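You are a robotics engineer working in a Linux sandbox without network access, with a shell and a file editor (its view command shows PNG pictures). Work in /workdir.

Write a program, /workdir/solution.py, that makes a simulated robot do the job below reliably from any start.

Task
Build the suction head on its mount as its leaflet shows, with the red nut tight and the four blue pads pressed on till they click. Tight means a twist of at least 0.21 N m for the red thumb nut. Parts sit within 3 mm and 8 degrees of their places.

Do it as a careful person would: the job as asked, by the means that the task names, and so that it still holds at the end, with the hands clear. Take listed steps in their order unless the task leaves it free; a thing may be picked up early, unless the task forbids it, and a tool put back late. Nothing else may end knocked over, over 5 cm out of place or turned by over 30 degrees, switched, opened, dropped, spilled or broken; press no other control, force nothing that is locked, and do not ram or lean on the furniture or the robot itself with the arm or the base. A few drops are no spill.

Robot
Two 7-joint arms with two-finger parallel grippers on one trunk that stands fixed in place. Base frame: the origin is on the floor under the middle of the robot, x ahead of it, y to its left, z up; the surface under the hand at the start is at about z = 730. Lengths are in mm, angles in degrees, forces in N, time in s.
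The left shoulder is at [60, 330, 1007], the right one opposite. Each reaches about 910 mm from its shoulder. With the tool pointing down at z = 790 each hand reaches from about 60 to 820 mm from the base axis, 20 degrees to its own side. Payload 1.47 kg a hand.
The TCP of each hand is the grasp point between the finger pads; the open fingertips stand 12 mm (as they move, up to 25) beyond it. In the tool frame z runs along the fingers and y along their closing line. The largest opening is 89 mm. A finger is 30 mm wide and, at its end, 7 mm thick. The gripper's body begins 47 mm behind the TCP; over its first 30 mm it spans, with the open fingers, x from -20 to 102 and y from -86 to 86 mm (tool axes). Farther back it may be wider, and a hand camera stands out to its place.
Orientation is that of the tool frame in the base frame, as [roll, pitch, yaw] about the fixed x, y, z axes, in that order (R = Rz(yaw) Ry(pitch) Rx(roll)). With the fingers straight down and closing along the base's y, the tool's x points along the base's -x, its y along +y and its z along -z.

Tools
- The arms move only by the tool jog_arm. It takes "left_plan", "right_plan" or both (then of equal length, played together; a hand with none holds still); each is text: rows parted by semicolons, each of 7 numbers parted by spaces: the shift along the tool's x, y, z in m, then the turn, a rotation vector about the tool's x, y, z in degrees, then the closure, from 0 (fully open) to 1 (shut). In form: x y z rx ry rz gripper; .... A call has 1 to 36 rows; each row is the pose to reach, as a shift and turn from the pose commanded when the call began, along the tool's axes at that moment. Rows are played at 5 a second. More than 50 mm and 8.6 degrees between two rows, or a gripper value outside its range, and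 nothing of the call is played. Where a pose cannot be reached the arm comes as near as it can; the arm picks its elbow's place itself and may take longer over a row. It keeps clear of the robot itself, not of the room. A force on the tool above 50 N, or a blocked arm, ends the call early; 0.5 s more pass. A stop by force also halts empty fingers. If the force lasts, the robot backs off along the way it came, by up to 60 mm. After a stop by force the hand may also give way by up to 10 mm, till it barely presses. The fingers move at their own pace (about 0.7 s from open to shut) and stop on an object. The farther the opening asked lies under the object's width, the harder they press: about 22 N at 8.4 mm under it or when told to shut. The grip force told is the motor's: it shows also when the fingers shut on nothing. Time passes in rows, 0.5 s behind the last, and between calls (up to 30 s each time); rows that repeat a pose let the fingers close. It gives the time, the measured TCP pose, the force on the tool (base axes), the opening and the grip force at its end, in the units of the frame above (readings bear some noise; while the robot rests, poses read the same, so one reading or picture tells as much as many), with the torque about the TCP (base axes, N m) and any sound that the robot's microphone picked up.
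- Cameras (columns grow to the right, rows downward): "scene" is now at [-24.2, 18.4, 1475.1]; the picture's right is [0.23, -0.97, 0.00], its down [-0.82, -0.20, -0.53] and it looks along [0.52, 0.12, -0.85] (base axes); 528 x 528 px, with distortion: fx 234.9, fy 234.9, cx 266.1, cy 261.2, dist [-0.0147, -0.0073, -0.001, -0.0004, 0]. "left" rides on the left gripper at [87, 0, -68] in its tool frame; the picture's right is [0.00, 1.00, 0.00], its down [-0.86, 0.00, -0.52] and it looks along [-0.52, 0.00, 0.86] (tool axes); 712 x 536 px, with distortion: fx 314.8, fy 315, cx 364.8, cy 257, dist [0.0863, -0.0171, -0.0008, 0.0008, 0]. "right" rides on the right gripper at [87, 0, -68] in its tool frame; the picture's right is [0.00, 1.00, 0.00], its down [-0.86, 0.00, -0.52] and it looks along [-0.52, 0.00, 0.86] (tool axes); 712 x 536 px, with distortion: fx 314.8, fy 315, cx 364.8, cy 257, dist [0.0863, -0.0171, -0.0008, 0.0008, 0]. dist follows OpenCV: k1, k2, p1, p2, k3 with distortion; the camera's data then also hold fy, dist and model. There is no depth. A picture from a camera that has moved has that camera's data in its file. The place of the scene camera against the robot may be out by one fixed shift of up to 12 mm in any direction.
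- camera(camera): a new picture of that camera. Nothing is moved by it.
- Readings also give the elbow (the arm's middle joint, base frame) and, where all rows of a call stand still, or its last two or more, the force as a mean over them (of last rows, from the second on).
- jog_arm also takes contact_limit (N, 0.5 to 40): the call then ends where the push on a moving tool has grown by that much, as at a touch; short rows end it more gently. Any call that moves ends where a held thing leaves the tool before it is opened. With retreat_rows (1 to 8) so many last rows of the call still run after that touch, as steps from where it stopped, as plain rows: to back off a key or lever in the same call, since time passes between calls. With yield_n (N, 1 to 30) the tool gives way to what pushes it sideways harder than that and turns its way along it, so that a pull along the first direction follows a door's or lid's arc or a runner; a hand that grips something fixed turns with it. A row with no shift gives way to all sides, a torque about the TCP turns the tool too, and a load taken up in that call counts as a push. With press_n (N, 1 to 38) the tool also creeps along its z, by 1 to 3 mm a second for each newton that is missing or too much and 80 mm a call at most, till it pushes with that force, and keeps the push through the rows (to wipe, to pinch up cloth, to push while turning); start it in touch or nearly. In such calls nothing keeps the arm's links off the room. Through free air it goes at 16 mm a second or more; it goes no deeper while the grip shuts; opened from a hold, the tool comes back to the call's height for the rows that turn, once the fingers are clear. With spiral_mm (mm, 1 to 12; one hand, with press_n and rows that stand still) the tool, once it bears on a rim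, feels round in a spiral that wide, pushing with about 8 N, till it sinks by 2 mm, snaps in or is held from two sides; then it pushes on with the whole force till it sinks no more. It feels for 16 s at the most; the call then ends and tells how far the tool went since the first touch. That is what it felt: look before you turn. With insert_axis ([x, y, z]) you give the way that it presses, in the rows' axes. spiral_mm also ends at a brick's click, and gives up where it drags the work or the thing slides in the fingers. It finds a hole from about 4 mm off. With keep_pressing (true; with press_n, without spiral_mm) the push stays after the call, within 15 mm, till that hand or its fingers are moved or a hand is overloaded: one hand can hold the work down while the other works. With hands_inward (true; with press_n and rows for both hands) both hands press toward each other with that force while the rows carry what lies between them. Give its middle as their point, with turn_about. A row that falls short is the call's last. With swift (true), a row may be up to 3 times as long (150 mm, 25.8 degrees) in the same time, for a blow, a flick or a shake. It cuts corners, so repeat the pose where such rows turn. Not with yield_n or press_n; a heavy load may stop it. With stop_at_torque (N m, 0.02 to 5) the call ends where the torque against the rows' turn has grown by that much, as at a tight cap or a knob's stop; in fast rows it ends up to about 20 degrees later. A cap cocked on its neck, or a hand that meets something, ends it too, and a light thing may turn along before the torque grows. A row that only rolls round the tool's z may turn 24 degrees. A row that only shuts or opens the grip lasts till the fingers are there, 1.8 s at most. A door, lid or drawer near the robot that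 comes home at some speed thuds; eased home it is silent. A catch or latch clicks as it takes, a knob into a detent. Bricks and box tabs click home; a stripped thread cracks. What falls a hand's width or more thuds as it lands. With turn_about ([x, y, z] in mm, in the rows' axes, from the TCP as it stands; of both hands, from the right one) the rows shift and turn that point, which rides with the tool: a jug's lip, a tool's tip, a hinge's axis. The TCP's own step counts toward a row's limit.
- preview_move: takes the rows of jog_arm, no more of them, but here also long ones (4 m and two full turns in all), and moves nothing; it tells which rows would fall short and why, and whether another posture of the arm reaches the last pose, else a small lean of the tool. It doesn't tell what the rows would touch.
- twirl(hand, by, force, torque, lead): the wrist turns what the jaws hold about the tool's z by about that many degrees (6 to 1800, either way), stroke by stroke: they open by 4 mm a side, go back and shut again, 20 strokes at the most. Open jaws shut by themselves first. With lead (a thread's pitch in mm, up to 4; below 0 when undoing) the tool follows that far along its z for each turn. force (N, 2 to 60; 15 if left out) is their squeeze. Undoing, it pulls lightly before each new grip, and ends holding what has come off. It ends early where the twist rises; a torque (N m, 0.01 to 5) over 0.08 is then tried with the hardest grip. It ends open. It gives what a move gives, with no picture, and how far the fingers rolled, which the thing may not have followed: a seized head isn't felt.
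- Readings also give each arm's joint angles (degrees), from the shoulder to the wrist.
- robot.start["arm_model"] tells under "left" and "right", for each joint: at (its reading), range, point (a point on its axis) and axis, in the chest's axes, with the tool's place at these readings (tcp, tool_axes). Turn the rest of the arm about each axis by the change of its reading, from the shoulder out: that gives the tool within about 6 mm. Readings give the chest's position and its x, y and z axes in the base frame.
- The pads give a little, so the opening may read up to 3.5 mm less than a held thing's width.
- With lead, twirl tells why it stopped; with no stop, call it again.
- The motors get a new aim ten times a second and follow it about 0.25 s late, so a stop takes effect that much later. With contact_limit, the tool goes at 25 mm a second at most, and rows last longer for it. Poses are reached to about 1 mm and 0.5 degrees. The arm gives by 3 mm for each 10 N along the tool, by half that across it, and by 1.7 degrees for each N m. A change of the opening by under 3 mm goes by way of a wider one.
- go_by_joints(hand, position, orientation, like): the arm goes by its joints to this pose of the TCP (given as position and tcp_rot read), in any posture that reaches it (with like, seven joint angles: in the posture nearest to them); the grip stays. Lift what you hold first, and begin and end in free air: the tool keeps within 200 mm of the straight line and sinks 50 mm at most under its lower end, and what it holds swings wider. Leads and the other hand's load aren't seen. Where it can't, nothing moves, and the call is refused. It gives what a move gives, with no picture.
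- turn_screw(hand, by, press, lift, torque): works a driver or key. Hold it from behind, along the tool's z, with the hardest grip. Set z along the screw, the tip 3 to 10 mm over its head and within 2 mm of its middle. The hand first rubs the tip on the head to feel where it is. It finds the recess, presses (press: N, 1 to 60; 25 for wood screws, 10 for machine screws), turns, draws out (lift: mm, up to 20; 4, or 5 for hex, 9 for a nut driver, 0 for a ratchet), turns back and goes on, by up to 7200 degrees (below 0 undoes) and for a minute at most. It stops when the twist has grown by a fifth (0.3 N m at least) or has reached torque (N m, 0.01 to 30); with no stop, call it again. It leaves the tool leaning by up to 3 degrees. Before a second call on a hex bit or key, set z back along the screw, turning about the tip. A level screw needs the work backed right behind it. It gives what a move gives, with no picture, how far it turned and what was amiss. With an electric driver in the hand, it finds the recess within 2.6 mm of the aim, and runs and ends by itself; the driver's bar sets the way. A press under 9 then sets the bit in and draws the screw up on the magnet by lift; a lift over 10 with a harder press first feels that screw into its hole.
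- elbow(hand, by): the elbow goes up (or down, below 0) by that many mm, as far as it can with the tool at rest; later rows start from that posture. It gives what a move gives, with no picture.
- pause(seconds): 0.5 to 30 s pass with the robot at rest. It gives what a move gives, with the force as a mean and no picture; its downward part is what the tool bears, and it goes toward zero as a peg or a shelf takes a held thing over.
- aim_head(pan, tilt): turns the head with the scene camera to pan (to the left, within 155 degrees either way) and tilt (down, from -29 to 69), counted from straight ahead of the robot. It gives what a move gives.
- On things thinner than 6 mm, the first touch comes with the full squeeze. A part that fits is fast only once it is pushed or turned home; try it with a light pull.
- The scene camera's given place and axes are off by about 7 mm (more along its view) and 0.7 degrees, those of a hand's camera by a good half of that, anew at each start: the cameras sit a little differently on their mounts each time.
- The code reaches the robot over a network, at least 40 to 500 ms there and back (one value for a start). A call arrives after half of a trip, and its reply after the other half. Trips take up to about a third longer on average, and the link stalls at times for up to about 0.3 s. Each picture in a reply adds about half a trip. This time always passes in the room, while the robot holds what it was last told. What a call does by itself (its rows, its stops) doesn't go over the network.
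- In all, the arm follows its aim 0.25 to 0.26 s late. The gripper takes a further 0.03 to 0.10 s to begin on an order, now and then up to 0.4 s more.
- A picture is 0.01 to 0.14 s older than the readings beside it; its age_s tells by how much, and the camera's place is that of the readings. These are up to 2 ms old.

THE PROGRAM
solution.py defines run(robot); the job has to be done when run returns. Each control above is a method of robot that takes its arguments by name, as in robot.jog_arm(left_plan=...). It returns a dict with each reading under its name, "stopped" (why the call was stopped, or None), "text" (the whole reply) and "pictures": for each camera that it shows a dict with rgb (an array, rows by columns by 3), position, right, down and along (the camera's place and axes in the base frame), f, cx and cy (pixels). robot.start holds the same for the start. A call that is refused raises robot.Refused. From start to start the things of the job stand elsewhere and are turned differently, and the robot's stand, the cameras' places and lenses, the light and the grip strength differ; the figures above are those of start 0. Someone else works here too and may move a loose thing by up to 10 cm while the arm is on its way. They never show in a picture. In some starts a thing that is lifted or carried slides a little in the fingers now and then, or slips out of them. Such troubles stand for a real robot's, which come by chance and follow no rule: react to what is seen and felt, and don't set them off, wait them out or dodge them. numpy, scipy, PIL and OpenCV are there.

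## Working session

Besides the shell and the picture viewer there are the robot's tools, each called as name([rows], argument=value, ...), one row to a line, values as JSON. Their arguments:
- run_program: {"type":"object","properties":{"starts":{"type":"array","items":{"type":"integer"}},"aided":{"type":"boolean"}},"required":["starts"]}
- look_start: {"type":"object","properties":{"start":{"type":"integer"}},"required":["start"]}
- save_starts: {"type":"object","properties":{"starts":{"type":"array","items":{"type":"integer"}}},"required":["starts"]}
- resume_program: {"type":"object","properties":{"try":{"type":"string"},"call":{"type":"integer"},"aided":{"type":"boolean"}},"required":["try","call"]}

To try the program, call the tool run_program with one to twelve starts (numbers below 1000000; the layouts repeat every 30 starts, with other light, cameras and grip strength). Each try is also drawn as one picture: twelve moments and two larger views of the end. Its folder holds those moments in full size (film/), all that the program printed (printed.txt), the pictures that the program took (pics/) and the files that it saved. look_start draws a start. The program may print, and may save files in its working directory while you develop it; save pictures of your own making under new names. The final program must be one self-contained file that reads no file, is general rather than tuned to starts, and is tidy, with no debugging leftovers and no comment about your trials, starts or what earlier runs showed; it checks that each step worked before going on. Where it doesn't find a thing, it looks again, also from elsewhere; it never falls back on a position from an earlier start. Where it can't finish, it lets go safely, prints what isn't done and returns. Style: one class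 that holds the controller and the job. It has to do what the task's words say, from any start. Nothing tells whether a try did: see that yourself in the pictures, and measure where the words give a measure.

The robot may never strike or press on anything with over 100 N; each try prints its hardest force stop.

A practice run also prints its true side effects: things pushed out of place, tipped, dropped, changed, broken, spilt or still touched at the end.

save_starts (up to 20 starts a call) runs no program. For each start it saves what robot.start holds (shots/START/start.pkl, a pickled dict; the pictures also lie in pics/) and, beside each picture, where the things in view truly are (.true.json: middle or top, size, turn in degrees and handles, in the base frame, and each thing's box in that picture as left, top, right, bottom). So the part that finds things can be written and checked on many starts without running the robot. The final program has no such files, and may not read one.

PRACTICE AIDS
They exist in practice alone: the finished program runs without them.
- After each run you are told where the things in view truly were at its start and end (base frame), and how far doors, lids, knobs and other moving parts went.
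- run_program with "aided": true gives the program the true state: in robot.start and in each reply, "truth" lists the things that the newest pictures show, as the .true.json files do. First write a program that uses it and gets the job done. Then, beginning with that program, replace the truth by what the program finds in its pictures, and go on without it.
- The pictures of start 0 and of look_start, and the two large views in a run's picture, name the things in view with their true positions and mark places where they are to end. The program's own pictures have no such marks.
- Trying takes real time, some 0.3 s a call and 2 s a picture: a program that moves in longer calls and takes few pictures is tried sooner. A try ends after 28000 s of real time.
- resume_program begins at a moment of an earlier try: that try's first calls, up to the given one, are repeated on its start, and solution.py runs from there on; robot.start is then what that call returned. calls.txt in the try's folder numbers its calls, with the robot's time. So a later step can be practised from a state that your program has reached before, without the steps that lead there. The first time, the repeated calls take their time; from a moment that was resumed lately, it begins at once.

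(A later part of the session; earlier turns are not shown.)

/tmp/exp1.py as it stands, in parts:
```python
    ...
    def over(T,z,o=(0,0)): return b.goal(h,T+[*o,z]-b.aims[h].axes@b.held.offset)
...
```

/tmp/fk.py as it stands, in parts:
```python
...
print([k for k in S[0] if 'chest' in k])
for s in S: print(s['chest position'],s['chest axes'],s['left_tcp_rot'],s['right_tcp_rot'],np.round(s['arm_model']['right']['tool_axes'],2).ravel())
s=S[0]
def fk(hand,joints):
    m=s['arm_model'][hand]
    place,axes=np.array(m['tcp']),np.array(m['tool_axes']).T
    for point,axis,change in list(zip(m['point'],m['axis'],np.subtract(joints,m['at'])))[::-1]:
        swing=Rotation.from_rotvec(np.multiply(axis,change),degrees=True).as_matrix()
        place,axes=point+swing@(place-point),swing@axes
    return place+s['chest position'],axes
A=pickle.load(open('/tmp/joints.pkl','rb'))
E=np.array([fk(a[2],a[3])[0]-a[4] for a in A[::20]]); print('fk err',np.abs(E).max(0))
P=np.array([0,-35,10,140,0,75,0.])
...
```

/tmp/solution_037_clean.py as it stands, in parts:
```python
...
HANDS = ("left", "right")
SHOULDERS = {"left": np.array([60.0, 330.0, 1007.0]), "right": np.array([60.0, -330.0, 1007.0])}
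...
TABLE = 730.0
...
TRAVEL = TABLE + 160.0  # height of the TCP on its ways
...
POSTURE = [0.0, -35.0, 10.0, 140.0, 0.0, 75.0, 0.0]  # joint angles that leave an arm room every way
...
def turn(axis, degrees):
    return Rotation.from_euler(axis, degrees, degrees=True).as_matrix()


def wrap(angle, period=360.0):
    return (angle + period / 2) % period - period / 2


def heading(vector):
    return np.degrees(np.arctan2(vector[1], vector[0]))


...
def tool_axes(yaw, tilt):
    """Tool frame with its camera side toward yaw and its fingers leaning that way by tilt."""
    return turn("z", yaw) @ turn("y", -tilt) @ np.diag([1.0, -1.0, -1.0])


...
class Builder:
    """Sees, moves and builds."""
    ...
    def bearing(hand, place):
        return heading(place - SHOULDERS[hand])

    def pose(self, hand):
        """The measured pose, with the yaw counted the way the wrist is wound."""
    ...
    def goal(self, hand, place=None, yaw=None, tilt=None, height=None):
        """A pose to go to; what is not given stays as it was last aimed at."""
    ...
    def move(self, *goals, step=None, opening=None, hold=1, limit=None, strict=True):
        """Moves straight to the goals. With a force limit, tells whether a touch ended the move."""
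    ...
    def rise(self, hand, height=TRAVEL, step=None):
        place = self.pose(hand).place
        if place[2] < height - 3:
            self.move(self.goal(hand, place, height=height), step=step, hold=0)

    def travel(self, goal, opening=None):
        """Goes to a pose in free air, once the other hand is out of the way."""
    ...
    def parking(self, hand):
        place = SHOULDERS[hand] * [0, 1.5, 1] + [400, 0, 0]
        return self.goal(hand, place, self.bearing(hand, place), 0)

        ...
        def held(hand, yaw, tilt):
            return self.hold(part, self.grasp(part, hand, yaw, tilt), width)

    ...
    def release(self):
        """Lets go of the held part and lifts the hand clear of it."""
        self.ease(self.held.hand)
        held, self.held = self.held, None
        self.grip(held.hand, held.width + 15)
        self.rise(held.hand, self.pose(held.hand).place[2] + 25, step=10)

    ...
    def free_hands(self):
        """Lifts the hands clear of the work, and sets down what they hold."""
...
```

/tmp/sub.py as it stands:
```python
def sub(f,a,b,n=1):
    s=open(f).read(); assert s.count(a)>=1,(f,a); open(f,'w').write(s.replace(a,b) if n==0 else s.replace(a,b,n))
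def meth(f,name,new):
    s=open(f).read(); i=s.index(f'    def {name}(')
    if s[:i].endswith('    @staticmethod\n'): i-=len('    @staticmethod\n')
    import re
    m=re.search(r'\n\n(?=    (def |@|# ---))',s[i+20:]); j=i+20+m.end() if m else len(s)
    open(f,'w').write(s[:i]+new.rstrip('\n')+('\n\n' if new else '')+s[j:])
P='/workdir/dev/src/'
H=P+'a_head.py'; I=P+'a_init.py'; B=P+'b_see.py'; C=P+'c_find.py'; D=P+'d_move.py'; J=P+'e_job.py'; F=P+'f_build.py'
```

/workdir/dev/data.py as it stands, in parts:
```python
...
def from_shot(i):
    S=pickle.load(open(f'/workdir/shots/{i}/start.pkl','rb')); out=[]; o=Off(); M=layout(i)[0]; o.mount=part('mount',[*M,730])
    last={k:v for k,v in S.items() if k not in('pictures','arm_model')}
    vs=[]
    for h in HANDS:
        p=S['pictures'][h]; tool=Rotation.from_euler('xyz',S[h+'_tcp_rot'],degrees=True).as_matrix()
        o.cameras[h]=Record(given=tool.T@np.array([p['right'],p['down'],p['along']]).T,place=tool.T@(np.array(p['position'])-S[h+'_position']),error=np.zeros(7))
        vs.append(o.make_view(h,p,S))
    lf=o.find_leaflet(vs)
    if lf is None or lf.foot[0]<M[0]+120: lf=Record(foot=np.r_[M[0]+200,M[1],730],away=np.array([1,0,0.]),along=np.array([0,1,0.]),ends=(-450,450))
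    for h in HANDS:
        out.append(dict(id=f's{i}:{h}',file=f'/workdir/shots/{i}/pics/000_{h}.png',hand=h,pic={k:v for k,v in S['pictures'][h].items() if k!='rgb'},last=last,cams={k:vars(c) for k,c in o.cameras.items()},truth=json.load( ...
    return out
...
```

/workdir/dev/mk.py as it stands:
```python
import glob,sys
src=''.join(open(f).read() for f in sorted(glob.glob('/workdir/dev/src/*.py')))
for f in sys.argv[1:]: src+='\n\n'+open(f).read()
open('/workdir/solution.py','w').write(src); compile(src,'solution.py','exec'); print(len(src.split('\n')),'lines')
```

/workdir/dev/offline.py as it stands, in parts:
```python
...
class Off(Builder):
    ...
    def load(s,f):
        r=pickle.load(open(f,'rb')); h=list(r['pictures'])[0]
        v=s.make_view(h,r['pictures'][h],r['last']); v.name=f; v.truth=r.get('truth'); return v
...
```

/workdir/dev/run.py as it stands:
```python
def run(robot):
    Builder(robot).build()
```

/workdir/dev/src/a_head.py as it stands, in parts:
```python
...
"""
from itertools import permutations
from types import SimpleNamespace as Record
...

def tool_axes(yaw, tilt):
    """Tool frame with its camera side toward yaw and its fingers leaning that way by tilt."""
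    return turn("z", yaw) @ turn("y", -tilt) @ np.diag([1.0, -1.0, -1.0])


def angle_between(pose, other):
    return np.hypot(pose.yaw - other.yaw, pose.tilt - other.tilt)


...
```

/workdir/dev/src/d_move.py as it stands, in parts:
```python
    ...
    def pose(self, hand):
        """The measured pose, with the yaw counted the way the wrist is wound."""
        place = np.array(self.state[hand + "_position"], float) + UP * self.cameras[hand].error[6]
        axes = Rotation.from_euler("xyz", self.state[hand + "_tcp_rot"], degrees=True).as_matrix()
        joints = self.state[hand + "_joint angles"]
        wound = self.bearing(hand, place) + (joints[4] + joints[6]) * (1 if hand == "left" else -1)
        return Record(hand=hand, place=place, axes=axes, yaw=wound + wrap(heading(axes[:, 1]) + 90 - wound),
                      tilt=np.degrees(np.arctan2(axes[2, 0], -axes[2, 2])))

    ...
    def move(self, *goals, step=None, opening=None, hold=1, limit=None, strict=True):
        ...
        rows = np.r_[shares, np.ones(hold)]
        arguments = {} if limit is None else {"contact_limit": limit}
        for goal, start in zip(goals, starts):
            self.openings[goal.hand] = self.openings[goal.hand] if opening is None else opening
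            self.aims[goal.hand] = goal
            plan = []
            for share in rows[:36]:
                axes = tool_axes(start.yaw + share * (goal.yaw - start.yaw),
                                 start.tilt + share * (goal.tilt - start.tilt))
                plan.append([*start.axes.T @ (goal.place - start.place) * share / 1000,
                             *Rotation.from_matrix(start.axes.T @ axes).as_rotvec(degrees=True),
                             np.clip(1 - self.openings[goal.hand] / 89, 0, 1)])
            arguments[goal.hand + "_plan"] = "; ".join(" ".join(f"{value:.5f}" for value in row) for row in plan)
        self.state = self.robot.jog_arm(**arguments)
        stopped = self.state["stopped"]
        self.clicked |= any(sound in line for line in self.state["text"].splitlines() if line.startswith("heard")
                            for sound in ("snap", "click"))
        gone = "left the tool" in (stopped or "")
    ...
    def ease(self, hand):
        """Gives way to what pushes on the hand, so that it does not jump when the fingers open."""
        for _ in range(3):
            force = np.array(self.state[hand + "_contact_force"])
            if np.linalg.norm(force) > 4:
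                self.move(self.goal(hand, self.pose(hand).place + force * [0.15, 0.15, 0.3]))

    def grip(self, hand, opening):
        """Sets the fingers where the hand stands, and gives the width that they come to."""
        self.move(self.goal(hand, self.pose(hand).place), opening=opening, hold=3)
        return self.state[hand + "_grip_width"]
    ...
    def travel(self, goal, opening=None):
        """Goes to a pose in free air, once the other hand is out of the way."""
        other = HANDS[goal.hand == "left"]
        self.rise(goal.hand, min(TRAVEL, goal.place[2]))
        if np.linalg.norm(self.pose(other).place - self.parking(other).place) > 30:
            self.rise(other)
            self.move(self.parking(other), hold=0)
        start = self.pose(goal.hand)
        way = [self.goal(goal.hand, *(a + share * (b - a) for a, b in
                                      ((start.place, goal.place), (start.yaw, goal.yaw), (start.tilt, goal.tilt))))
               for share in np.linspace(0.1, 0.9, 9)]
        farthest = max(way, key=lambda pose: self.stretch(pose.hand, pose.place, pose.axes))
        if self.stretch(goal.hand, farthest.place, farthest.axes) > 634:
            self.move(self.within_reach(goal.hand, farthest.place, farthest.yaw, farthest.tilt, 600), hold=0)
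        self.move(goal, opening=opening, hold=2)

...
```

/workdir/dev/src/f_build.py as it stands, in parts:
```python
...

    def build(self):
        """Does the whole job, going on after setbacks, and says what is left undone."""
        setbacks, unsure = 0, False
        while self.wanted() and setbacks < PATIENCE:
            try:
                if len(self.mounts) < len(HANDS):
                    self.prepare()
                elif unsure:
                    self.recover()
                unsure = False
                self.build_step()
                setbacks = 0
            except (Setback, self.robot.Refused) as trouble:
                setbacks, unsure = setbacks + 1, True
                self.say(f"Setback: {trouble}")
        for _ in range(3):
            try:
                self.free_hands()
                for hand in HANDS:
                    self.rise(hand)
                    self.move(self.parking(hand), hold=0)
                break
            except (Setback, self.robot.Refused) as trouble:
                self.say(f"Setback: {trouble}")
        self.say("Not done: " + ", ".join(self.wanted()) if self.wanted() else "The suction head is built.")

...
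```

```bash
cd /workdir && cat > /tmp/e11.py <<'EOF'
exec(open('/tmp/sub.py').read())
meth(D,'unwind','''    def go_to_posture(self, hand, joints):
        """Takes an arm by its joints to these angles, if it finds a way."""
        model = self.robot.start["arm_model"][hand]
        place, axes = np.array(model["tcp"]), np.array(model["tool_axes"]).T
        for point, axis, change in list(zip(model["point"], model["axis"], joints - model["at"]))[::-1]:
            swing = Rotation.from_rotvec(np.multiply(axis, change), degrees=True).as_matrix()
            place, axes = point + swing @ (place - point), swing @ axes
        orientation = Rotation.from_matrix(axes).as_euler("xyz", degrees=True)
        with suppress(self.robot.Refused):
            self.state = self.robot.go_by_joints(hand=hand, position=(place + self.state["chest position"]).tolist(),
                                                 orientation=orientation.tolist(), like=joints.tolist())
        self.aims[hand] = self.pose(hand)

    def unwind(self, hand):
        """Takes an arm back to its usual posture if it is cramped, wound up, or near to flipping its wrist over."""
        joints, now = self.state[hand + "_joint angles"], self.pose(hand)
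        if joints[5] > 15 and max(abs(joints[0]), abs(joints[4])) < 145 and (self.held or hand not in self.cramped):
            return
        self.cramped.discard(hand)
        home = SHOULDERS[hand] + 330 * turn("z", np.clip(self.bearing(hand, now.place), -30, 30))[:, 0]
        self.move(self.goal(hand, now.place, height=max(now.place[2], TRAVEL + 70)), hold=0, strict=False)
        self.move(self.goal(hand, home, tilt=0), hold=0, strict=False)
        # While the upper arm stands upright, shoulder and wrist can turn round without the tool sinking.
        way = np.array([self.state[hand + "_joint angles"]] * 2 + [POSTURE] * 2)
        way[1:3, [1, 3]] = 0, 100
        for start, end in zip(way, way[1:]):
            for joints in np.linspace(start, end, 2 + int(np.abs(end - start).max() / 50))[1:]:
                self.go_to_posture(hand, joints)
''')
sub(H,'from itertools import permutations','from contextlib import suppress\nfrom itertools import permutations')
sub(D,'''            self.move(self.parking(other), hold=0)
        start = self.pose(goal.hand)
''','''            self.move(self.parking(other), hold=0)
        if not self.held:
            self.unwind(goal.hand)
        start = self.pose(goal.hand)
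''')
EOF
python3 /tmp/e11.py
cat > dev/t_probe.py <<'EOF'
def run(robot):
    import pickle
    np.set_printoptions(precision=0,suppress=True,linewidth=200)
    MODEL=@@
    class R:
        Refused=robot.Refused; start=dict(robot.start,arm_model=MODEL)
        def jog_arm(s,**k): r=robot.jog_arm(**k); show('jog',r); return r
        def go_by_joints(s,**k):
            try: r=robot.go_by_joints(**k)
            except robot.Refused as e: print('refused',e,np.array(k['like'])); raise
            show('joints',r); return r
    def show(tag,r):
        print(tag,r['t'],np.array(r['left_position']),np.array(r['left_joint angles']),r['left_grip_width'],r['stopped'])
    b=Builder.__new__(Builder); b.robot=R(); b.state=robot.start
    b.cameras={h:Record(error=np.zeros(7)) for h in HANDS}; b.aims={h:b.pose(h) for h in HANDS}; b.openings={h:0 for h in HANDS}; b.held=None; b.clicked=False; b.blocked=[]; b.cramped=set()
    b.unwind('left')
    print(b.aims['left'].yaw,b.aims['left'].tilt)
    b.travel(b.goal('left',[435,12,890],-45,0))
EOF
python3 - <<'EOF'
import pickle,glob
s=pickle.load(open(sorted(glob.glob('/workdir/shots/*/start.pkl'))[0],'rb'))
t=open('/workdir/dev/t_probe.py').read().replace('@@',repr(s['arm_model']))
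open('/workdir/dev/t_probe.py','w').write(t)
EOF
python3 dev/mk.py dev/t_probe.py
```

```text
1473 lines
```

resume_program(try="037_start336", call=191)

```text
start 336: the program crashed; ended at 451 s after 9 calls; force stops 0; side effects: sh pad3 is still touched; picture: runs/040_start336/film.png
truly, at the start (base frame, mm): black coupling middle [359.0, 13.0, 773.0], turned -151.0 degrees; orange seal middle [456.0, 201.0, 748.0], turned -91.0 degrees; orange seal middle [454.0, 111.0, 748.0], turned -91.0 degrees; white filter middle [676.0, 65.0, 745.0], turned 8.0 degrees; green filter sleeve middle [584.0, 160.0, 745.0], turned -52.0 degrees; silver cross middle [650.0, -260.0, 741.0], turned -2.0 degrees; red thumb nut middle [702.0, -22.0, 737.0], turned -162.0 degrees; blue suction pad middle [536.0, -234.0, 743.0], turned -88.0 degrees; blue suction pad middle [389.0, 123.0, 743.0], turned 5.0 degrees; blue suction pad middle [394.0, -245.0, 743.0], turned -63.0 degrees; blue suction pad middle [521.0, -30.0, 743.0], turned 21.0 degrees; pad board middle [460.0, -157.0, 737.0], turned -90.0 degrees; dock sign middle [435.0, 390.0, 757.0], turned -90.0 degrees; black thumb nut middle [510.0, 352.0, 737.0], turned 90.0 degrees; seal board middle [455.0, 156.0, 741.0], turned -91.0 degrees; sign foot middle [435.0, 390.0, 739.0], turned -90.0 degrees
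truly, at the end (base frame, mm): black coupling middle [595.0, -22.0, 785.0], turned -180.0 degrees; orange seal middle [596.0, -22.0, 799.0], turned -31.0 degrees; orange seal middle [595.0, -23.0, 764.0], turned -107.0 degrees; green filter sleeve middle [596.0, -21.0, 782.0], turned -68.0 degrees; silver cross middle [650.0, -260.0, 741.0], turned -2.0 degrees; red thumb nut middle [586.0, -167.0, 737.0], turned 173.0 degrees; blue suction pad middle [536.0, -234.0, 743.0], turned -88.0 degrees; blue suction pad middle [389.0, 123.0, 743.0], turned 5.0 degrees; blue suction pad middle [394.0, -245.0, 743.0], turned -63.0 degrees; blue suction pad middle [372.0, 132.0, 1060.0], turned 88.0 degrees; blue limit sensor middle [450.0, -474.0, 743.0], turned -96.0 degrees; black grip middle [445.0, -547.0, 743.0], turned 90.0 degrees; yellow limit sensor middle [450.0, -400.0, 743.0], turned -84.0 degrees; white scale bar middle [530.0, -442.0, 737.0], turned -88.0 degrees; slide rail middle [417.0, -714.0, 737.0], turned -91.0 degrees; seal board middle [455.0, 156.0, 741.0], turned -91.0 degrees
jog 446.2 [368. 101. 987.] [ 167.  -21. -116.  100.  160.  -72. -140.] 28.7 None
jog 447.6 [ 344.  163. 1005.] [ 131.  -18.  -86.  110.  162.  -72. -144.] 28.7 None
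joints 448.9 [ 374.  128. 1075.] [ 137.   -8.  -84.  101.  152.  -75. -135.] 28.7 None
refused it found no way there; nothing moved [  98.    0.  -62.  100.  121.  -35. -108.]
refused it found no way there; nothing moved [ 66.   0. -38. 100.  81.   1. -72.]
refused it found no way there; nothing moved [ 33.   0. -14. 100.  40.  38. -36.]
refused it found no way there; nothing moved [  0.   0.  10. 100.   0.  75.   0.]
refused it found no way there; nothing moved [  0. -35.  10. 140.   0.  75.   0.]
-12.298813990874564 16.780940364154965
Traceback (most recent call last):
  File "solution.py", line 1472, in run
    b.travel(b.goal('left',[435,12,890],-45,0))
    ~~~~~~~~^^^^^^^^^^^^^^^^^^^^^^^^^^^^^^^^^^^
  File "solution.py", line 706, in travel
    self.unwind(goal.hand)
    ~~~~~~~~~~~^^^^^^^^^^^
  File "solution.py", line 736, in unwind
    self.move(self.goal(hand, now.place, height=max(now.place[2], TRAVEL + 70)), hold=0, strict=False)
    ~~~~~~~~~^^^^^^^^^^^^^^^^^^^^^^^^^^^^^^^^^^^^^^^^^^^^^^^^^^^^^^^^^^^^^^^^^^^^^^^^^^^^^^^^^^^^^^^^^
  File "solution.py", line 651, in move
    self.state = self.robot.jog_arm(**arguments)
                 ~~~~~~~~~~~~~~~~~~^^^^^^^^^^^^^
  File "solution.py", line 1461, in jog_arm
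    def jog_arm(s,**k): r=robot.jog_arm(**k); show('jog',r); return r
                          ~~~~~~~~~~~~~^^^^^
Refused: row 1 steps farther than a row can; nothing moved
```

```bash
cd /workdir && python3 - <<'EOF'
t=open('/workdir/dev/t_probe.py').read()
t=t[:t.index("    b.unwind('left')")]+'''    J=lambda: np.array(b.state['left_joint angles'])
    for k,d in ((5,15),(5,15),(4,-25),(4,-25),(4,-25),(4,-25),(4,-25),(4,-25),(5,25),(5,25),(5,25),(5,25),(6,40),(6,40),(6,40)):
        j=J(); j[k]+=d; print('want',j); b.go_to_posture('left',j)
    for i in range(6):
        j=J(); j+=np.clip(POSTURE-j,-30,30); print('want',j); b.go_to_posture('left',j)
'''
open('/workdir/dev/t_probe2.py','w').write(t)
EOF
python3 dev/mk.py dev/t_probe2.py
```

```text
1475 lines
```

resume_program(try="037_start336", call=191)

```text
start 336: the program ran to its end; ended at 479 s after 21 calls; force stops 0; side effects: sh pad3 is still touched; picture: runs/041_start336/film.png
truly, at the start (base frame, mm): black coupling middle [359.0, 13.0, 773.0], turned -151.0 degrees; orange seal middle [456.0, 201.0, 748.0], turned -91.0 degrees; orange seal middle [454.0, 111.0, 748.0], turned -91.0 degrees; white filter middle [676.0, 65.0, 745.0], turned 8.0 degrees; green filter sleeve middle [584.0, 160.0, 745.0], turned -52.0 degrees; silver cross middle [650.0, -260.0, 741.0], turned -2.0 degrees; red thumb nut middle [702.0, -22.0, 737.0], turned -162.0 degrees; blue suction pad middle [536.0, -234.0, 743.0], turned -88.0 degrees; blue suction pad middle [389.0, 123.0, 743.0], turned 5.0 degrees; blue suction pad middle [394.0, -245.0, 743.0], turned -63.0 degrees; blue suction pad middle [521.0, -30.0, 743.0], turned 21.0 degrees; pad board middle [460.0, -157.0,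 737.0], turned -90.0 degrees; dock sign middle [435.0, 390.0, 757.0], turned -90.0 degrees; black thumb nut middle [510.0, 352.0, 737.0], turned 90.0 degrees; seal board middle [455.0, 156.0, 741.0], turned -91.0 degrees; sign foot middle [435.0, 390.0, 739.0], turned -90.0 degrees
truly, at the end (base frame, mm): black coupling middle [595.0, -22.0, 785.0], turned -180.0 degrees; orange seal middle [596.0, -22.0, 799.0], turned -31.0 degrees; orange seal middle [595.0, -23.0, 764.0], turned -107.0 degrees; green filter sleeve middle [596.0, -21.0, 782.0], turned -68.0 degrees; silver cross middle [650.0, -260.0, 741.0], turned -2.0 degrees; red thumb nut middle [586.0, -167.0, 737.0], turned 173.0 degrees; blue suction pad middle [536.0, -234.0, 743.0], turned -88.0 degrees; blue suction pad middle [389.0, 123.0, 743.0], turned 5.0 degrees; blue suction pad middle [394.0, -245.0, 743.0], turned -63.0 degrees; blue suction pad middle [351.0, 288.0, 1000.0], turned 86.0 degrees; blue limit sensor middle [450.0, -474.0, 743.0], turned -96.0 degrees; black grip middle [445.0, -547.0, 743.0], turned 90.0 degrees; yellow limit sensor middle [450.0, -400.0, 743.0], turned -84.0 degrees; dock sign middle [435.0, 390.0, 757.0], turned -90.0 degrees; white scale bar middle [530.0, -442.0, 737.0], turned -88.0 degrees; sign foot middle [435.0, 390.0, 739.0], turned -90.0 degrees
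-102.  100.  145.  -46. -127.] 28.7 None
want [ 162.  -30. -102.  100.  120.  -46. -127.]
joints 449.4 [ 527.   16. 1011.] [ 160.  -33.  -98.  101.  115.  -49. -124.] 28.7 None
want [ 160.  -33.  -98.  101.   90.  -49. -124.]
joints 451.1 [ 602.   25. 1078.] [ 160.  -34.  -97.  101.   90.  -49. -124.] 28.7 None
want [ 160.  -34.  -97.  101.   64.  -49. -124.]
joints 452.7 [ 645.   18. 1171.] [ 160.  -32.  -98.  102.   65.  -48. -122.] 28.7 None
want [ 160.  -32.  -98.  102.   40.  -48. -122.]
joints 454.3 [ 646.   -8. 1269.] [ 160.  -31. -100.  102.   39.  -47. -120.] 28.7 None
want [ 160.  -31. -100.  102.   14.  -47. -120.]
joints 455.8 [ 607.  -49. 1350.] [ 160.  -30. -101.  102.   14.  -47. -118.] 28.7 None
want [ 160.  -30. -101.  102.  -11.  -47. -118.]
joints 457.4 [ 534.  -97. 1401.] [ 160.  -30. -101.  102.  -11.  -47. -119.] 28.7 None
want [ 160.  -30. -101.  102.  -11.  -22. -119.]
joints 458.9 [ 538. -167. 1314.] [ 161.  -30. -102.  102.  -12.  -22. -117.] 28.7 None
want [ 161.  -30. -102.  102.  -12.    3. -117.]
joints 460.5 [ 519. -197. 1207.] [ 160.  -30. -102.  102.  -14.    3. -116.] 28.7 None
want [ 160.  -30. -102.  102.  -14.   28. -116.]
joints 462.0 [ 477. -184. 1104.] [ 160.  -31. -101.  102.  -17.   28. -114.] 28.7 None
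want [ 160.  -31. -101.  102.  -17.   54. -114.]
joints 463.6 [ 425. -129. 1020.] [ 160.  -32. -100.  102.  -18.   54. -113.] 28.7 None
want [ 160.  -32. -100.  102.  -18.   54.  -73.]
joints 465.4 [ 425. -129. 1021.] [159. -34. -99. 102. -20.  54. -72.] 28.7 None
want [159. -34. -99. 102. -20.  54. -32.]
joints 467.3 [ 425. -129. 1021.] [159. -35. -98. 102. -22.  55. -31.] 28.7 None
want [159. -35. -98. 102. -22.  55.   9.]
joints 469.1 [ 424. -129. 1021.] [159. -35. -98. 102. -22.  55.   9.] 28.7 None
want [129. -35. -68. 132.   0.  75.   0.]
joints 470.7 [177.  12. 967.] [130. -36. -68. 132.  -1.  75.   1.] 28.7 None
want [100. -35. -38. 140.   0.  75.   0.]
joints 472.4 [170.  50. 986.] [ 96. -33. -35. 140.   2.  75.  -2.] 28.7 None
want [ 66. -35.  -5. 140.   0.  75.   0.]
joints 474.1 [ 202.   64. 1016.] [ 64. -35.  -4. 140.   1.  75.  -1.] 28.7 None
want [ 34. -35.  10. 140.   0.  75.   0.]
joints 475.7 [ 283.  127. 1014.] [ 33. -35.  10. 140.   0.  75.  -0.] 28.7 None
want [  3. -35.  10. 140.   0.  75.   0.]
joints 477.4 [ 355.  269. 1014.] [  4. -35.  10. 140.  -0.  75.   0.] 28.7 None
want [  0. -35.  10. 140.   0.  75.   0.]
joints 478.4 [ 358.  286. 1014.] [  0. -35.  10. 140.   0.  75.   0.] 28.7 None
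```

```bash
cd /workdir && python3 - <<'EOF'
t=open('/workdir/dev/t_probe.py').read()
t=t[:t.index("    b.unwind('left')")]+'''    J=lambda: np.array(b.state['left_joint angles'])
    def walk(j2,step,target=POSTURE):
        way=np.array([J()]*2+[target]*2); way[1:3,[1,3]]=j2,100
        for start,end in zip(way,way[1:]):
            for joints in np.linspace(start,end,2+int(np.abs(end-start).max()/step))[1:]:
                b.go_to_posture('left',joints)
    j0=J()
    walk(-15,25); print('--- to flipped shoulder'); walk(-15,25,[-115,51,160,151,-30,69,59]); print('--- back'); walk(-15,25); print('--- to odd'); walk(-15,35,j0); print('--- back'); walk(0,25)
'''
open('/workdir/dev/t_probe2.py','w').write(t.replace("print(tag,r['t'],np.array(r['left_position']),np.array(r['left_joint angles']),r['left_grip_width'],r['stopped'])","print(np.array(r['left_position']),np.array(r['left_joint angles']),file=open('out.txt','a'))").replace("print('refused',e,np.array(k['like']))","print('refused',np.array(k['like']),file=open('out.txt','a'))").replace("print('---","(lambda x:print(x,file=open('out.txt','a')))('---"))
EOF
python3 dev/mk.py dev/t_probe2.py
```

```text
1478 lines
```

resume_program(try="037_start336", call=191)

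```text
start 336: the program ran to its end; ended at 510 s after 49 calls; force stops 0; side effects: sh pad3 is still touched; picture: runs/042_start336/film.png
truly, at the start (base frame, mm): black coupling middle [359.0, 13.0, 773.0], turned -151.0 degrees; orange seal middle [456.0, 201.0, 748.0], turned -91.0 degrees; orange seal middle [454.0, 111.0, 748.0], turned -91.0 degrees; white filter middle [676.0, 65.0, 745.0], turned 8.0 degrees; green filter sleeve middle [584.0, 160.0, 745.0], turned -52.0 degrees; silver cross middle [650.0, -260.0, 741.0], turned -2.0 degrees; red thumb nut middle [702.0, -22.0, 737.0], turned -162.0 degrees; blue suction pad middle [536.0, -234.0, 743.0], turned -88.0 degrees; blue suction pad middle [389.0, 123.0, 743.0], turned 5.0 degrees; blue suction pad middle [394.0, -245.0, 743.0], turned -63.0 degrees; blue suction pad middle [521.0, -30.0, 743.0], turned 21.0 degrees; pad board middle [460.0, -157.0, 737.0], turned -90.0 degrees; dock sign middle [435.0, 390.0, 757.0], turned -90.0 degrees; black thumb nut middle [510.0, 352.0, 737.0], turned 90.0 degrees; seal board middle [455.0, 156.0, 741.0], turned -91.0 degrees; sign foot middle [435.0, 390.0, 739.0], turned -90.0 degrees
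truly, at the end (base frame, mm): black coupling middle [595.0, -22.0, 785.0], turned -180.0 degrees; orange seal middle [596.0, -22.0, 799.0], turned -31.0 degrees; orange seal middle [595.0, -23.0, 764.0], turned -107.0 degrees; green filter sleeve middle [596.0, -21.0, 782.0], turned -68.0 degrees; silver cross middle [650.0, -260.0, 741.0], turned -2.0 degrees; red thumb nut middle [586.0, -167.0, 737.0], turned 173.0 degrees; blue suction pad middle [536.0, -234.0, 743.0], turned -88.0 degrees; blue suction pad middle [389.0, 123.0, 743.0], turned 5.0 degrees; blue suction pad middle [394.0, -245.0, 743.0], turned -63.0 degrees; blue suction pad middle [351.0, 289.0, 1000.0], turned 86.0 degrees; blue limit sensor middle [450.0, -474.0, 743.0], turned -96.0 degrees; black grip middle [445.0, -547.0, 743.0], turned 90.0 degrees; yellow limit sensor middle [450.0, -400.0, 743.0], turned -84.0 degrees; dock sign middle [435.0, 390.0, 757.0], turned -90.0 degrees; white scale bar middle [530.0, -442.0, 737.0], turned -88.0 degrees; sign foot middle [435.0, 390.0, 739.0], turned -90.0 degrees
```

```bash
cd /workdir && cat runs/042_start336/out.txt
```

```text
[ 366.  102. 1012.] [ 163.  -19. -108.  100.  155.  -74. -135.]
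[ 523.  125. 1064.] [ 142.  -19.  -94.  101.  131.  -54. -115.]
[ 628.  148. 1182.] [119. -16. -79. 101. 111. -30. -97.]
refused [ 96. -15. -62. 100.  91.  -9. -80.]
refused [ 72. -15. -44. 100.  69.  12. -60.]
refused [ 48. -15. -26. 100.  46.  33. -40.]
refused [ 24. -15.  -8. 100.  23.  54. -20.]
refused [  0. -15.  10. 100.   0.  75.   0.]
refused [  0. -25.  10. 120.   0.  75.   0.]
refused [  0. -35.  10. 140.   0.  75.   0.]
--- to flipped shoulder
[ 630.  147. 1194.] [120. -15. -79. 100. 111. -31. -96.]
[ 624.  128. 1310.] [ 96. -14. -55.  99. 100. -21. -84.]
[ 585.   88. 1406.] [ 74. -15. -32.  99.  85. -11. -68.]
[ 529.   25. 1457.] [ 49. -15.  -7. 100.  69.  -1. -50.]
[ 480.  -51. 1448.] [ 26. -15.  16. 100.  55.   9. -35.]
[ 455. -116. 1384.] [  3. -15.  40. 100.  39.  19. -18.]
[ 452. -152. 1284.] [-19. -14.  63. 100.  24.  29.  -2.]
[ 463. -147. 1175.] [-45. -15.  88. 100.  12.  39.  12.]
[ 480. -107. 1082.] [-68. -15. 112. 100.  -2.  49.  28.]
[ 494.  -48. 1019.] [-86. -17. 129. 100. -13.  59.  41.]
[511.  16. 992.] [-107.  -16.  151.  100.  -27.   68.   57.]
[ 453.   80. 1032.] [-103.    8.  149.  117.  -32.   70.   60.]
[ 386.  136. 1037.] [-109.   30.  155.  134.  -32.   70.   61.]
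[ 318.  171. 1011.] [-111.   52.  158.  151.  -32.   70.   62.]
--- back
[ 386.  136. 1038.] [-106.   31.  153.  133.  -35.   72.   64.]
[ 452.   82. 1036.] [-102.    8.  148.  117.  -34.   71.   62.]
[508.  15. 999.] [-104.  -16.  149.  100.  -30.   69.   60.]
[ 519.   50. 1030.] [-88. -17. 126. 100. -25.  70.  50.]
[ 524.   85. 1072.] [-74. -15. 108. 100. -22.  72.  41.]
[ 524.  121. 1117.] [-56. -15.  84. 100. -16.  73.  31.]
[ 521.  158. 1158.] [-37. -15.  59. 100. -11.  74.  20.]
[ 518.  199. 1188.] [-18. -15.  34. 100.  -6.  74.  10.]
[ 517.  243. 1202.] [  0. -15.  10. 100.  -0.  75.   0.]
[ 443.  262. 1109.] [  0. -25.  10. 120.   0.  75.  -0.]
[ 358.  286. 1014.] [  1. -35.   9. 140.  -0.  75.   0.]
--- to odd
[ 444.  260. 1110.] [  1. -25.  10. 120.  -0.  75.   0.]
[ 518.  242. 1204.] [  0. -15.  10. 100.  -0.  75.   1.]
[ 564.  112. 1325.] [ 34. -15. -16. 100.  32.  46. -28.]
[ 617.  117. 1393.] [ 66. -15. -40. 100.  65.  16. -57.]
refused [101. -15. -66. 100.  96. -13. -84.]
refused [ 135.  -15.  -92.  100.  128.  -43. -112.]
refused [ 168.  -15. -117.  100.  160.  -72. -140.]
refused [ 168.  -21. -117.   99.  160.  -72. -140.]
--- back
[ 650.   40. 1274.] [ 66.  -0. -39. 100.  66.  16. -57.]
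[ 631.   49. 1215.] [ 62.   0. -41. 100.  44.  36. -38.]
[ 600.  118. 1135.] [ 58.  -0. -42. 100.  22.  55. -19.]
[ 553.  242. 1077.] [ 53.   0. -43. 100.   0.  75.   0.]
[ 454.  261. 1058.] [  1. -18.  10. 120.  -0.  75.   0.]
[ 358.  286. 1014.] [  1. -35.   9. 140.  -1.  75.   1.]
```

```bash
cd /workdir && cat > /tmp/e12.py <<'EOF'
exec(open('/tmp/sub.py').read())
sub(D,'''        # While the upper arm stands upright, shoulder and wrist can turn round without the tool sinking.
        way = np.array([self.state[hand + "_joint angles"]] * 2 + [POSTURE] * 2)
        way[1:3, [1, 3]] = 0, 100
        for start, end in zip(way, way[1:]):
            for joints in np.linspace(start, end, 2 + int(np.abs(end - start).max() / 50))[1:]:
''','''        # Shoulder and wrist turn round while the arm is raised, and while neither of them is straight.
        way = np.array([self.state[hand + "_joint angles"]] * 2 + [POSTURE] * 2)
        way[1:3, 1::2] = np.copysign(15, way[0, 1]), 100, 70 if way[0, 5] > 0 else -35
        for start, end in zip(way, way[1:]):
            for joints in np.linspace(start, end, 2 + int(np.abs(end - start).max() / 30))[1:]:
''')
sub(H,'''def tool_axes(yaw, tilt):
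    """Tool frame with its camera side toward yaw and its fingers leaning that way by tilt."""
    return turn("z", yaw) @ turn("y", -tilt) @ np.diag([1.0, -1.0, -1.0])


def angle_between(pose, other):
    return np.hypot(pose.yaw - other.yaw, pose.tilt - other.tilt)
''','''def tool_axes(yaw, tilt, roll=0.0):
    """Tool frame with its camera side toward yaw, and its fingers leaning that way by tilt and sideways by roll."""
    return turn("ZXY", [yaw, roll, -tilt]) * [1, -1, -1]


def angle_between(pose, goal):
    return np.linalg.norm([pose.yaw - goal.yaw, pose.tilt - goal.tilt, pose.roll])
''')
sub(D,'''tilt=np.degrees(np.arctan2(axes[2, 0], -axes[2, 2])))''','''tilt=np.degrees(np.arctan2(axes[2, 0], -axes[2, 2])), roll=-np.degrees(np.arcsin(axes[2, 1])))''')
sub(D,'''start.tilt + share * (goal.tilt - start.tilt))
                plan''','''start.tilt + share * (goal.tilt - start.tilt), (1 - share) * start.roll)
                plan''')
sub(F,'''        for _ in range(3):
            try:
                self.free_hands()
                for hand in HANDS:
                    self.rise(hand)
                    self.move(self.parking(hand), hold=0)
                break
''','''        for last_try in (False, False, True):
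            try:
                self.withdraw(last_try)
                break
''')
sub(F,'''    def build(self):''','''    def withdraw(self, at_once):
        """Empties and parks the hands; if it must be at once, a held part is let down right where it is."""
        if self.held and at_once:
            hand = self.held.hand
            self.move(self.goal(hand, self.pose(hand).place, height=TABLE), step=4, limit=3, strict=False)
            self.release()
        self.free_hands()
        for hand in HANDS:
            self.rise(hand)
            self.move(self.parking(hand), hold=0)

    def build(self):''')
EOF
python3 /tmp/e12.py; grep -n "angle_between" dev/src/*.py
python3 - <<'EOF'
import glob,numpy as np
exec(''.join(open(f).read() for f in sorted(glob.glob('/workdir/dev/src/*.py'))))
rng=np.random.default_rng(0)
for i in range(3):
    y,t,r=rng.uniform(-170,170),rng.uniform(-60,80),rng.uniform(-70,70)
    a=tool_axes(y,t,r)
    print(np.abs(tool_axes(y,t)-turn("z", y) @ turn("y", -t) @ np.diag([1.0, -1.0, -1.0])).max(), wrap(heading(a[:,1])+90-y), np.degrees(np.arctan2(a[2,0],-a[2,2]))-t, -np.degrees(np.arcsin(a[2,1]))-r)
EOF
cat > /tmp/fk3.py <<'EOF'
exec(open('/tmp/fk.py').read().split("E=np.array")[0].replace('for s in S: print','for s in []: print'))
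P=np.array([0,-35,10,140,0,75,0.])
def path(h,j):
    way=np.array([j,j,P,P]); way[1:3,1::2]=np.copysign(15,j[1]),100,70 if j[5]>0 else -35
    return np.array([fk(h,a+u*(b-a))[0] for a,b in zip(way,way[1:]) for u in np.linspace(0,1,7)])
rng=np.random.default_rng(0)
odd=[a for a in A if a[3][5]<25 or abs(a[3][0])>140 or abs(a[3][4])>70]
sel=odd[:250]+[A[i] for i in rng.choice(len(A),300)]
W=[]
for a in sel:
    p=path(a[2],a[3]); sg=1 if a[2]=='left' else -1
    low=p[7:][p[7:,2]<1080]
    W.append((p[:,2].min()-min(a[4][2],960),p[7:,2].min(),p[7:,0].max(),low[:,0].max(),p[:,0].min(),(p[:,1]*sg).min(),(p[:,1]*sg).max()))
W=np.array(W); print(W.min(0),W.max(0),np.percentile(W,[2,50,98],axis=0))
for k in (0,1): i=W[:,k].argmin(); print('  ',k,sel[i])
i=W[:,3].argmax(); print('  3',sel[i],path(sel[i][2],sel[i][3]))
EOF
python3 /tmp/fk3.py
```

```text
dev/src/a_head.py:86:def angle_between(pose, goal):
dev/src/d_move.py:30:        count = max(max(np.linalg.norm(goal.place - start.place) / pace, angle_between(start, goal) / 5.6, 1)
dev/src/d_move.py:62:            if np.linalg.norm(now.place - goal.place) > 15 or angle_between(now, goal) > 4:
dev/src/e_job.py:135:        if angle_between(now, goal) > 5 or np.linalg.norm((now.place - entry.place)[:2]) > 8:
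1.1102230246251565e-16 0.0 -3.552713678800501e-15 0.0
1.1102230246251565e-16 0.0 -7.105427357601002e-15 1.4210854715202004e-14
1.1102230246251565e-16 0.0 7.105427357601002e-15 2.6645352591003757e-15
['chest position', 'chest axes']
[ -10.  949.  535.  358.  103. -313.  286.] [  52. 1014.  756.  671.  358.  240.  468.] [[  -9.  950.  535.  358.  297. -158.  286.]
 [   0. 1014.  576.  554.  358.   73.  286.]
 [  52. 1014.  744.  622.  358.  239.  401.]]
   0 ('030_start323', '247', 'left', array([ 43.,   1., -26., 117., -10.,  40.,  25.]), array([ 601.,  175., 1010.]), [179.9, -23.9, 0.1])
   1 ('022_start187', '114', 'left', array([ 30.,  11.,   0., 117.,  -0.,  52.,  -4.]), array([493.,  78., 889.]), [-179.9, 0.0, -34.8])
  3 ('028_start312', '426', 'left', array([  18.,   29.,    3.,   70.,  168.,  -59., -155.]), array([ 600.,  175., 1011.]), [-179.8, -24.0, -0.2]) [[ 600.  175. 1011.]
 [ 597.  174. 1002.]
 [ 593.  174.  993.]
 [ 588.  173.  983.]
 [ 582.  173.  973.]
 [ 575.  174.  964.]
 [ 567.  174.  954.]
 [ 567.  174.  954.]
 [ 619.  270.  990.]
 [ 671.  337. 1061.]
 [ 714.  363. 1148.]
 [ 744.  347. 1233.]
 [ 756.  297. 1296.]
 [ 751.  227. 1322.]
 [ 751.  227. 1322.]
 [ 735.  217. 1275.]
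 [ 697.  216. 1219.]
 [ 638.  225. 1158.]
 [ 559.  241. 1100.]
 [ 464.  263. 1051.]
 [ 358.  286. 1014.]]
```

```bash
cd /workdir && sed -i 's/np.copysign(15, way\[0, 1\]), 100, 70/np.copysign(12, way[0, 1]), 105, 70/' dev/src/d_move.py && sed -i 's/np.copysign(15,j\[1\]),100/np.copysign(12,j[1]),105/' /tmp/fk3.py && python3 /tmp/fk3.py | head -4 && python3 - <<'EOF'
t=open('/workdir/dev/t_probe.py').read()
t=t[:t.index("    b.unwind('left')")]+'''    J=lambda: np.array(b.state['left_joint angles'])
    def walk(target):
        way=np.array([POSTURE,POSTURE,target,target],float); way[1:3,1::2]=np.copysign(12,target[1]),105,70 if target[5]>0 else -35
        for start,end in zip(way,way[1:]):
            for joints in np.linspace(start,end,2+int(np.abs(end-start).max()/30))[1:]:
                b.go_to_posture('left',joints)
    say=lambda x:print(x,file=open('out.txt','a'))
    b.unwind('left'); say('unwound')
    b.travel(b.goal('left',[435,12,890],-45,0)); say('travelled')
    b.cramped.add('left'); b.unwind('left'); say('unwound')
    for target in ([18,29,3,70,168,-59,-155],[-115,51,160,151,-30,69,59],[53,-6,1,127,-98,43,135]):
        walk(target); say(f'wound {b.aims["left"].roll:.0f}'); b.cramped.add('left'); b.unwind('left'); say('unwound')
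    b.go_to_posture('left',np.array([0,-35,10,140,30,75,0.])); say(f'rolled {b.aims["left"].roll:.0f}'); b.move(b.parking('left'))
'''
open('/workdir/dev/t_probe2.py','w').write(t.replace("print(tag,r['t'],np.array(r['left_position']),np.array(r['left_joint angles']),r['left_grip_width'],r['stopped'])","print(tag[:3],np.array(r['left_position']),np.array(r['left_joint angles']),file=open('out.txt','a'))").replace("print('refused',e,np.array(k['like']))","print('refused',np.array(k['like']),file=open('out.txt','a'))"))
EOF
python3 dev/mk.py dev/t_probe2.py
```

```text
['chest position', 'chest axes']
[ -18.  942.  534.  418.  132. -308.  286.] [  52. 1014.  742.  650.  358.  243.  478.] [[ -17.  942.  534.  418.  297. -158.  286.]
 [   0.  999.  550.  548.  358.   74.  286.]
 [  51. 1014.  730.  608.  358.  243.  406.]]
1491 lines
```

resume_program(try="037_start336", call=191)

```text
start 336: the program ran to its end; ended at 599 s after 88 calls; force stops 0; side effects: sh pad3 is still touched; picture: runs/043_start336/film.png
truly, at the start (base frame, mm): black coupling middle [359.0, 13.0, 773.0], turned -151.0 degrees; orange seal middle [456.0, 201.0, 748.0], turned -91.0 degrees; orange seal middle [454.0, 111.0, 748.0], turned -91.0 degrees; white filter middle [676.0, 65.0, 745.0], turned 8.0 degrees; green filter sleeve middle [584.0, 160.0, 745.0], turned -52.0 degrees; silver cross middle [650.0, -260.0, 741.0], turned -2.0 degrees; red thumb nut middle [702.0, -22.0, 737.0], turned -162.0 degrees; blue suction pad middle [536.0, -234.0, 743.0], turned -88.0 degrees; blue suction pad middle [389.0, 123.0, 743.0], turned 5.0 degrees; blue suction pad middle [394.0, -245.0, 743.0], turned -63.0 degrees; blue suction pad middle [521.0,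 -30.0, 743.0], turned 21.0 degrees; pad board middle [460.0, -157.0, 737.0], turned -90.0 degrees; dock sign middle [435.0, 390.0, 757.0], turned -90.0 degrees; black thumb nut middle [510.0, 352.0, 737.0], turned 90.0 degrees; seal board middle [455.0, 156.0, 741.0], turned -91.0 degrees; sign foot middle [435.0, 390.0, 739.0], turned -90.0 degrees
truly, at the end (base frame, mm): black coupling middle [595.0, -22.0, 785.0], turned -180.0 degrees; orange seal middle [596.0, -22.0, 799.0], turned -31.0 degrees; orange seal middle [595.0, -23.0, 764.0], turned -107.0 degrees; green filter sleeve middle [596.0, -21.0, 782.0], turned -68.0 degrees; silver cross middle [650.0, -260.0, 741.0], turned -2.0 degrees; red thumb nut middle [586.0, -167.0, 737.0], turned 173.0 degrees; blue suction pad middle [536.0, -234.0, 743.0], turned -88.0 degrees; blue suction pad middle [389.0, 123.0, 743.0], turned 5.0 degrees; blue suction pad middle [394.0, -245.0, 743.0], turned -63.0 degrees; blue suction pad middle [393.0, 492.0, 994.0], turned 119.0 degrees; blue limit sensor middle [450.0, -474.0, 743.0], turned -96.0 degrees; black grip middle [445.0, -547.0, 743.0], turned 90.0 degrees; dock sign middle [435.0, 390.0, 757.0], turned -90.0 degrees; yellow limit sensor middle [450.0, -400.0, 743.0], turned -84.0 degrees; sign foot middle [435.0, 390.0, 739.0], turned -90.0 degrees; black thumb nut middle [510.0, 427.0, 737.0], turned 90.0 degrees
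```

```bash
cd /workdir && f=$(ls -d runs/04*_start336 | tail -1)/out.txt; grep -c . $f; grep -n -B1 -A1 -E "^(refused|unwound|wound|rolled|travelled)" $f; head -16 $f; python3 dev/mk.py dev/run.py
```

```text
98
14-joi [ 358.  286. 1014.] [  1. -35.   9. 140.  -0.  75.   0.]
15:unwound
16-jog [434.  12. 891.] [ 15.  10.  26. 119.  -5.  52.  -1.]
17:travelled
18-jog [434.  12. 960.] [ 15.   5.  26. 113.  -3.  63.  -2.]
--
24-joi [ 359.  285. 1014.] [  0. -35.  10. 140.  -0.  75.   0.]
25:unwound
26-joi [ 507.  253. 1069.] [  0. -23.  10. 131.   0.  48.   0.]
--
37-joi [ 603.  181. 1008.] [  17.   29.    4.   70.  167.  -59. -154.]
38:wound 1
39-jog [ 603.  181. 1008.] [  17.   29.    5.   70.  168.  -59. -155.]
--
52-joi [ 359.  286. 1015.] [  0. -35.  10. 140.  -0.  75.   0.]
53:unwound
54-joi [ 455.  262. 1002.] [ -0. -12.  10. 123.   0.  72.   0.]
--
63-joi [ 318.  171. 1012.] [-111.   52.  158.  151.  -32.   70.   62.]
64:wound -1
65-jog [ 319.  171. 1011.] [-111.   51.  158.  150.  -32.   71.   61.]
--
75-joi [ 359.  286. 1014.] [  0. -35.  10. 140.  -0.  75.   0.]
76:unwound
77-joi [ 448.  262. 1085.] [  0. -24.  10. 123.   0.  72.   0.]
--
84-joi [ 481.  -59. 1088.] [ 50.  -6.   4. 127. -98.  43. 135.]
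85:wound -17
86-jog [ 481.  -60. 1089.] [ 51.  -4.   6. 125. -92.  49. 116.]
--
94-joi [ 358.  286. 1015.] [  1. -35.   9. 140.  -0.  75.   1.]
95:unwound
96-joi [ 350.  174. 1031.] [  1. -35.   9. 140.  30.  75.   0.]
97:rolled -23
98-jog [ 400.  495. 1008.] [-21. -19.  -4. 129.  -2.  70.   1.]
jog [368. 101. 987.] [ 167.  -21. -116.  100.  160.  -72. -140.]
jog [ 344.  163. 1005.] [ 131.  -18.  -86.  110.  162.  -72. -144.]
joi [ 408.   92. 1011.] [ 133.  -19.  -84.  108.  155.  -55. -138.]
joi [ 469.   23. 1051.] [ 131.  -13.  -84.  105.  158.  -35. -140.]
joi [ 561.  133. 1114.] [ 111.  -13.  -70.  105.  132.  -36. -118.]
joi [ 616.  234. 1215.] [ 87. -12. -54. 104. 109. -35. -97.]
joi [ 628.  304. 1339.] [ 68. -12. -40. 105.  81. -36. -73.]
joi [ 606.  323. 1453.] [ 40. -12. -19. 106.  53. -34. -47.]
joi [ 573.  290. 1535.] [ 21. -12.  -5. 105.  26. -35. -23.]
joi [ 556.  224. 1557.] [  1. -12.  10. 105.   0. -35.   0.]
joi [ 605.  217. 1423.] [ -0. -18.  10. 114.   0.  -7.  -0.]
joi [ 586.  227. 1263.] [  0. -24.  10. 122.   0.  20.  -0.]
joi [ 498.  254. 1115.] [  0. -29.  10. 131.   0.  48.  -0.]
joi [ 358.  286. 1014.] [  1. -35.   9. 140.  -0.  75.   0.]
unwound
jog [434.  12. 891.] [ 15.  10.  26. 119.  -5.  52.  -1.]
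1465 lines
```

```bash
cd /workdir && awk 'length>120' solution.py | wc -l && python3 -m pyflakes solution.py 2>&1 | head; cp solution.py /tmp/solution_044_clean.py && rm -rf /tmp/src_044 && cp -r dev/src /tmp/src_044 && tail -5 solution.py
```

```text
0
python3.13: No module named pyflakes
        print(text)


def run(robot):
    Builder(robot).build()
```

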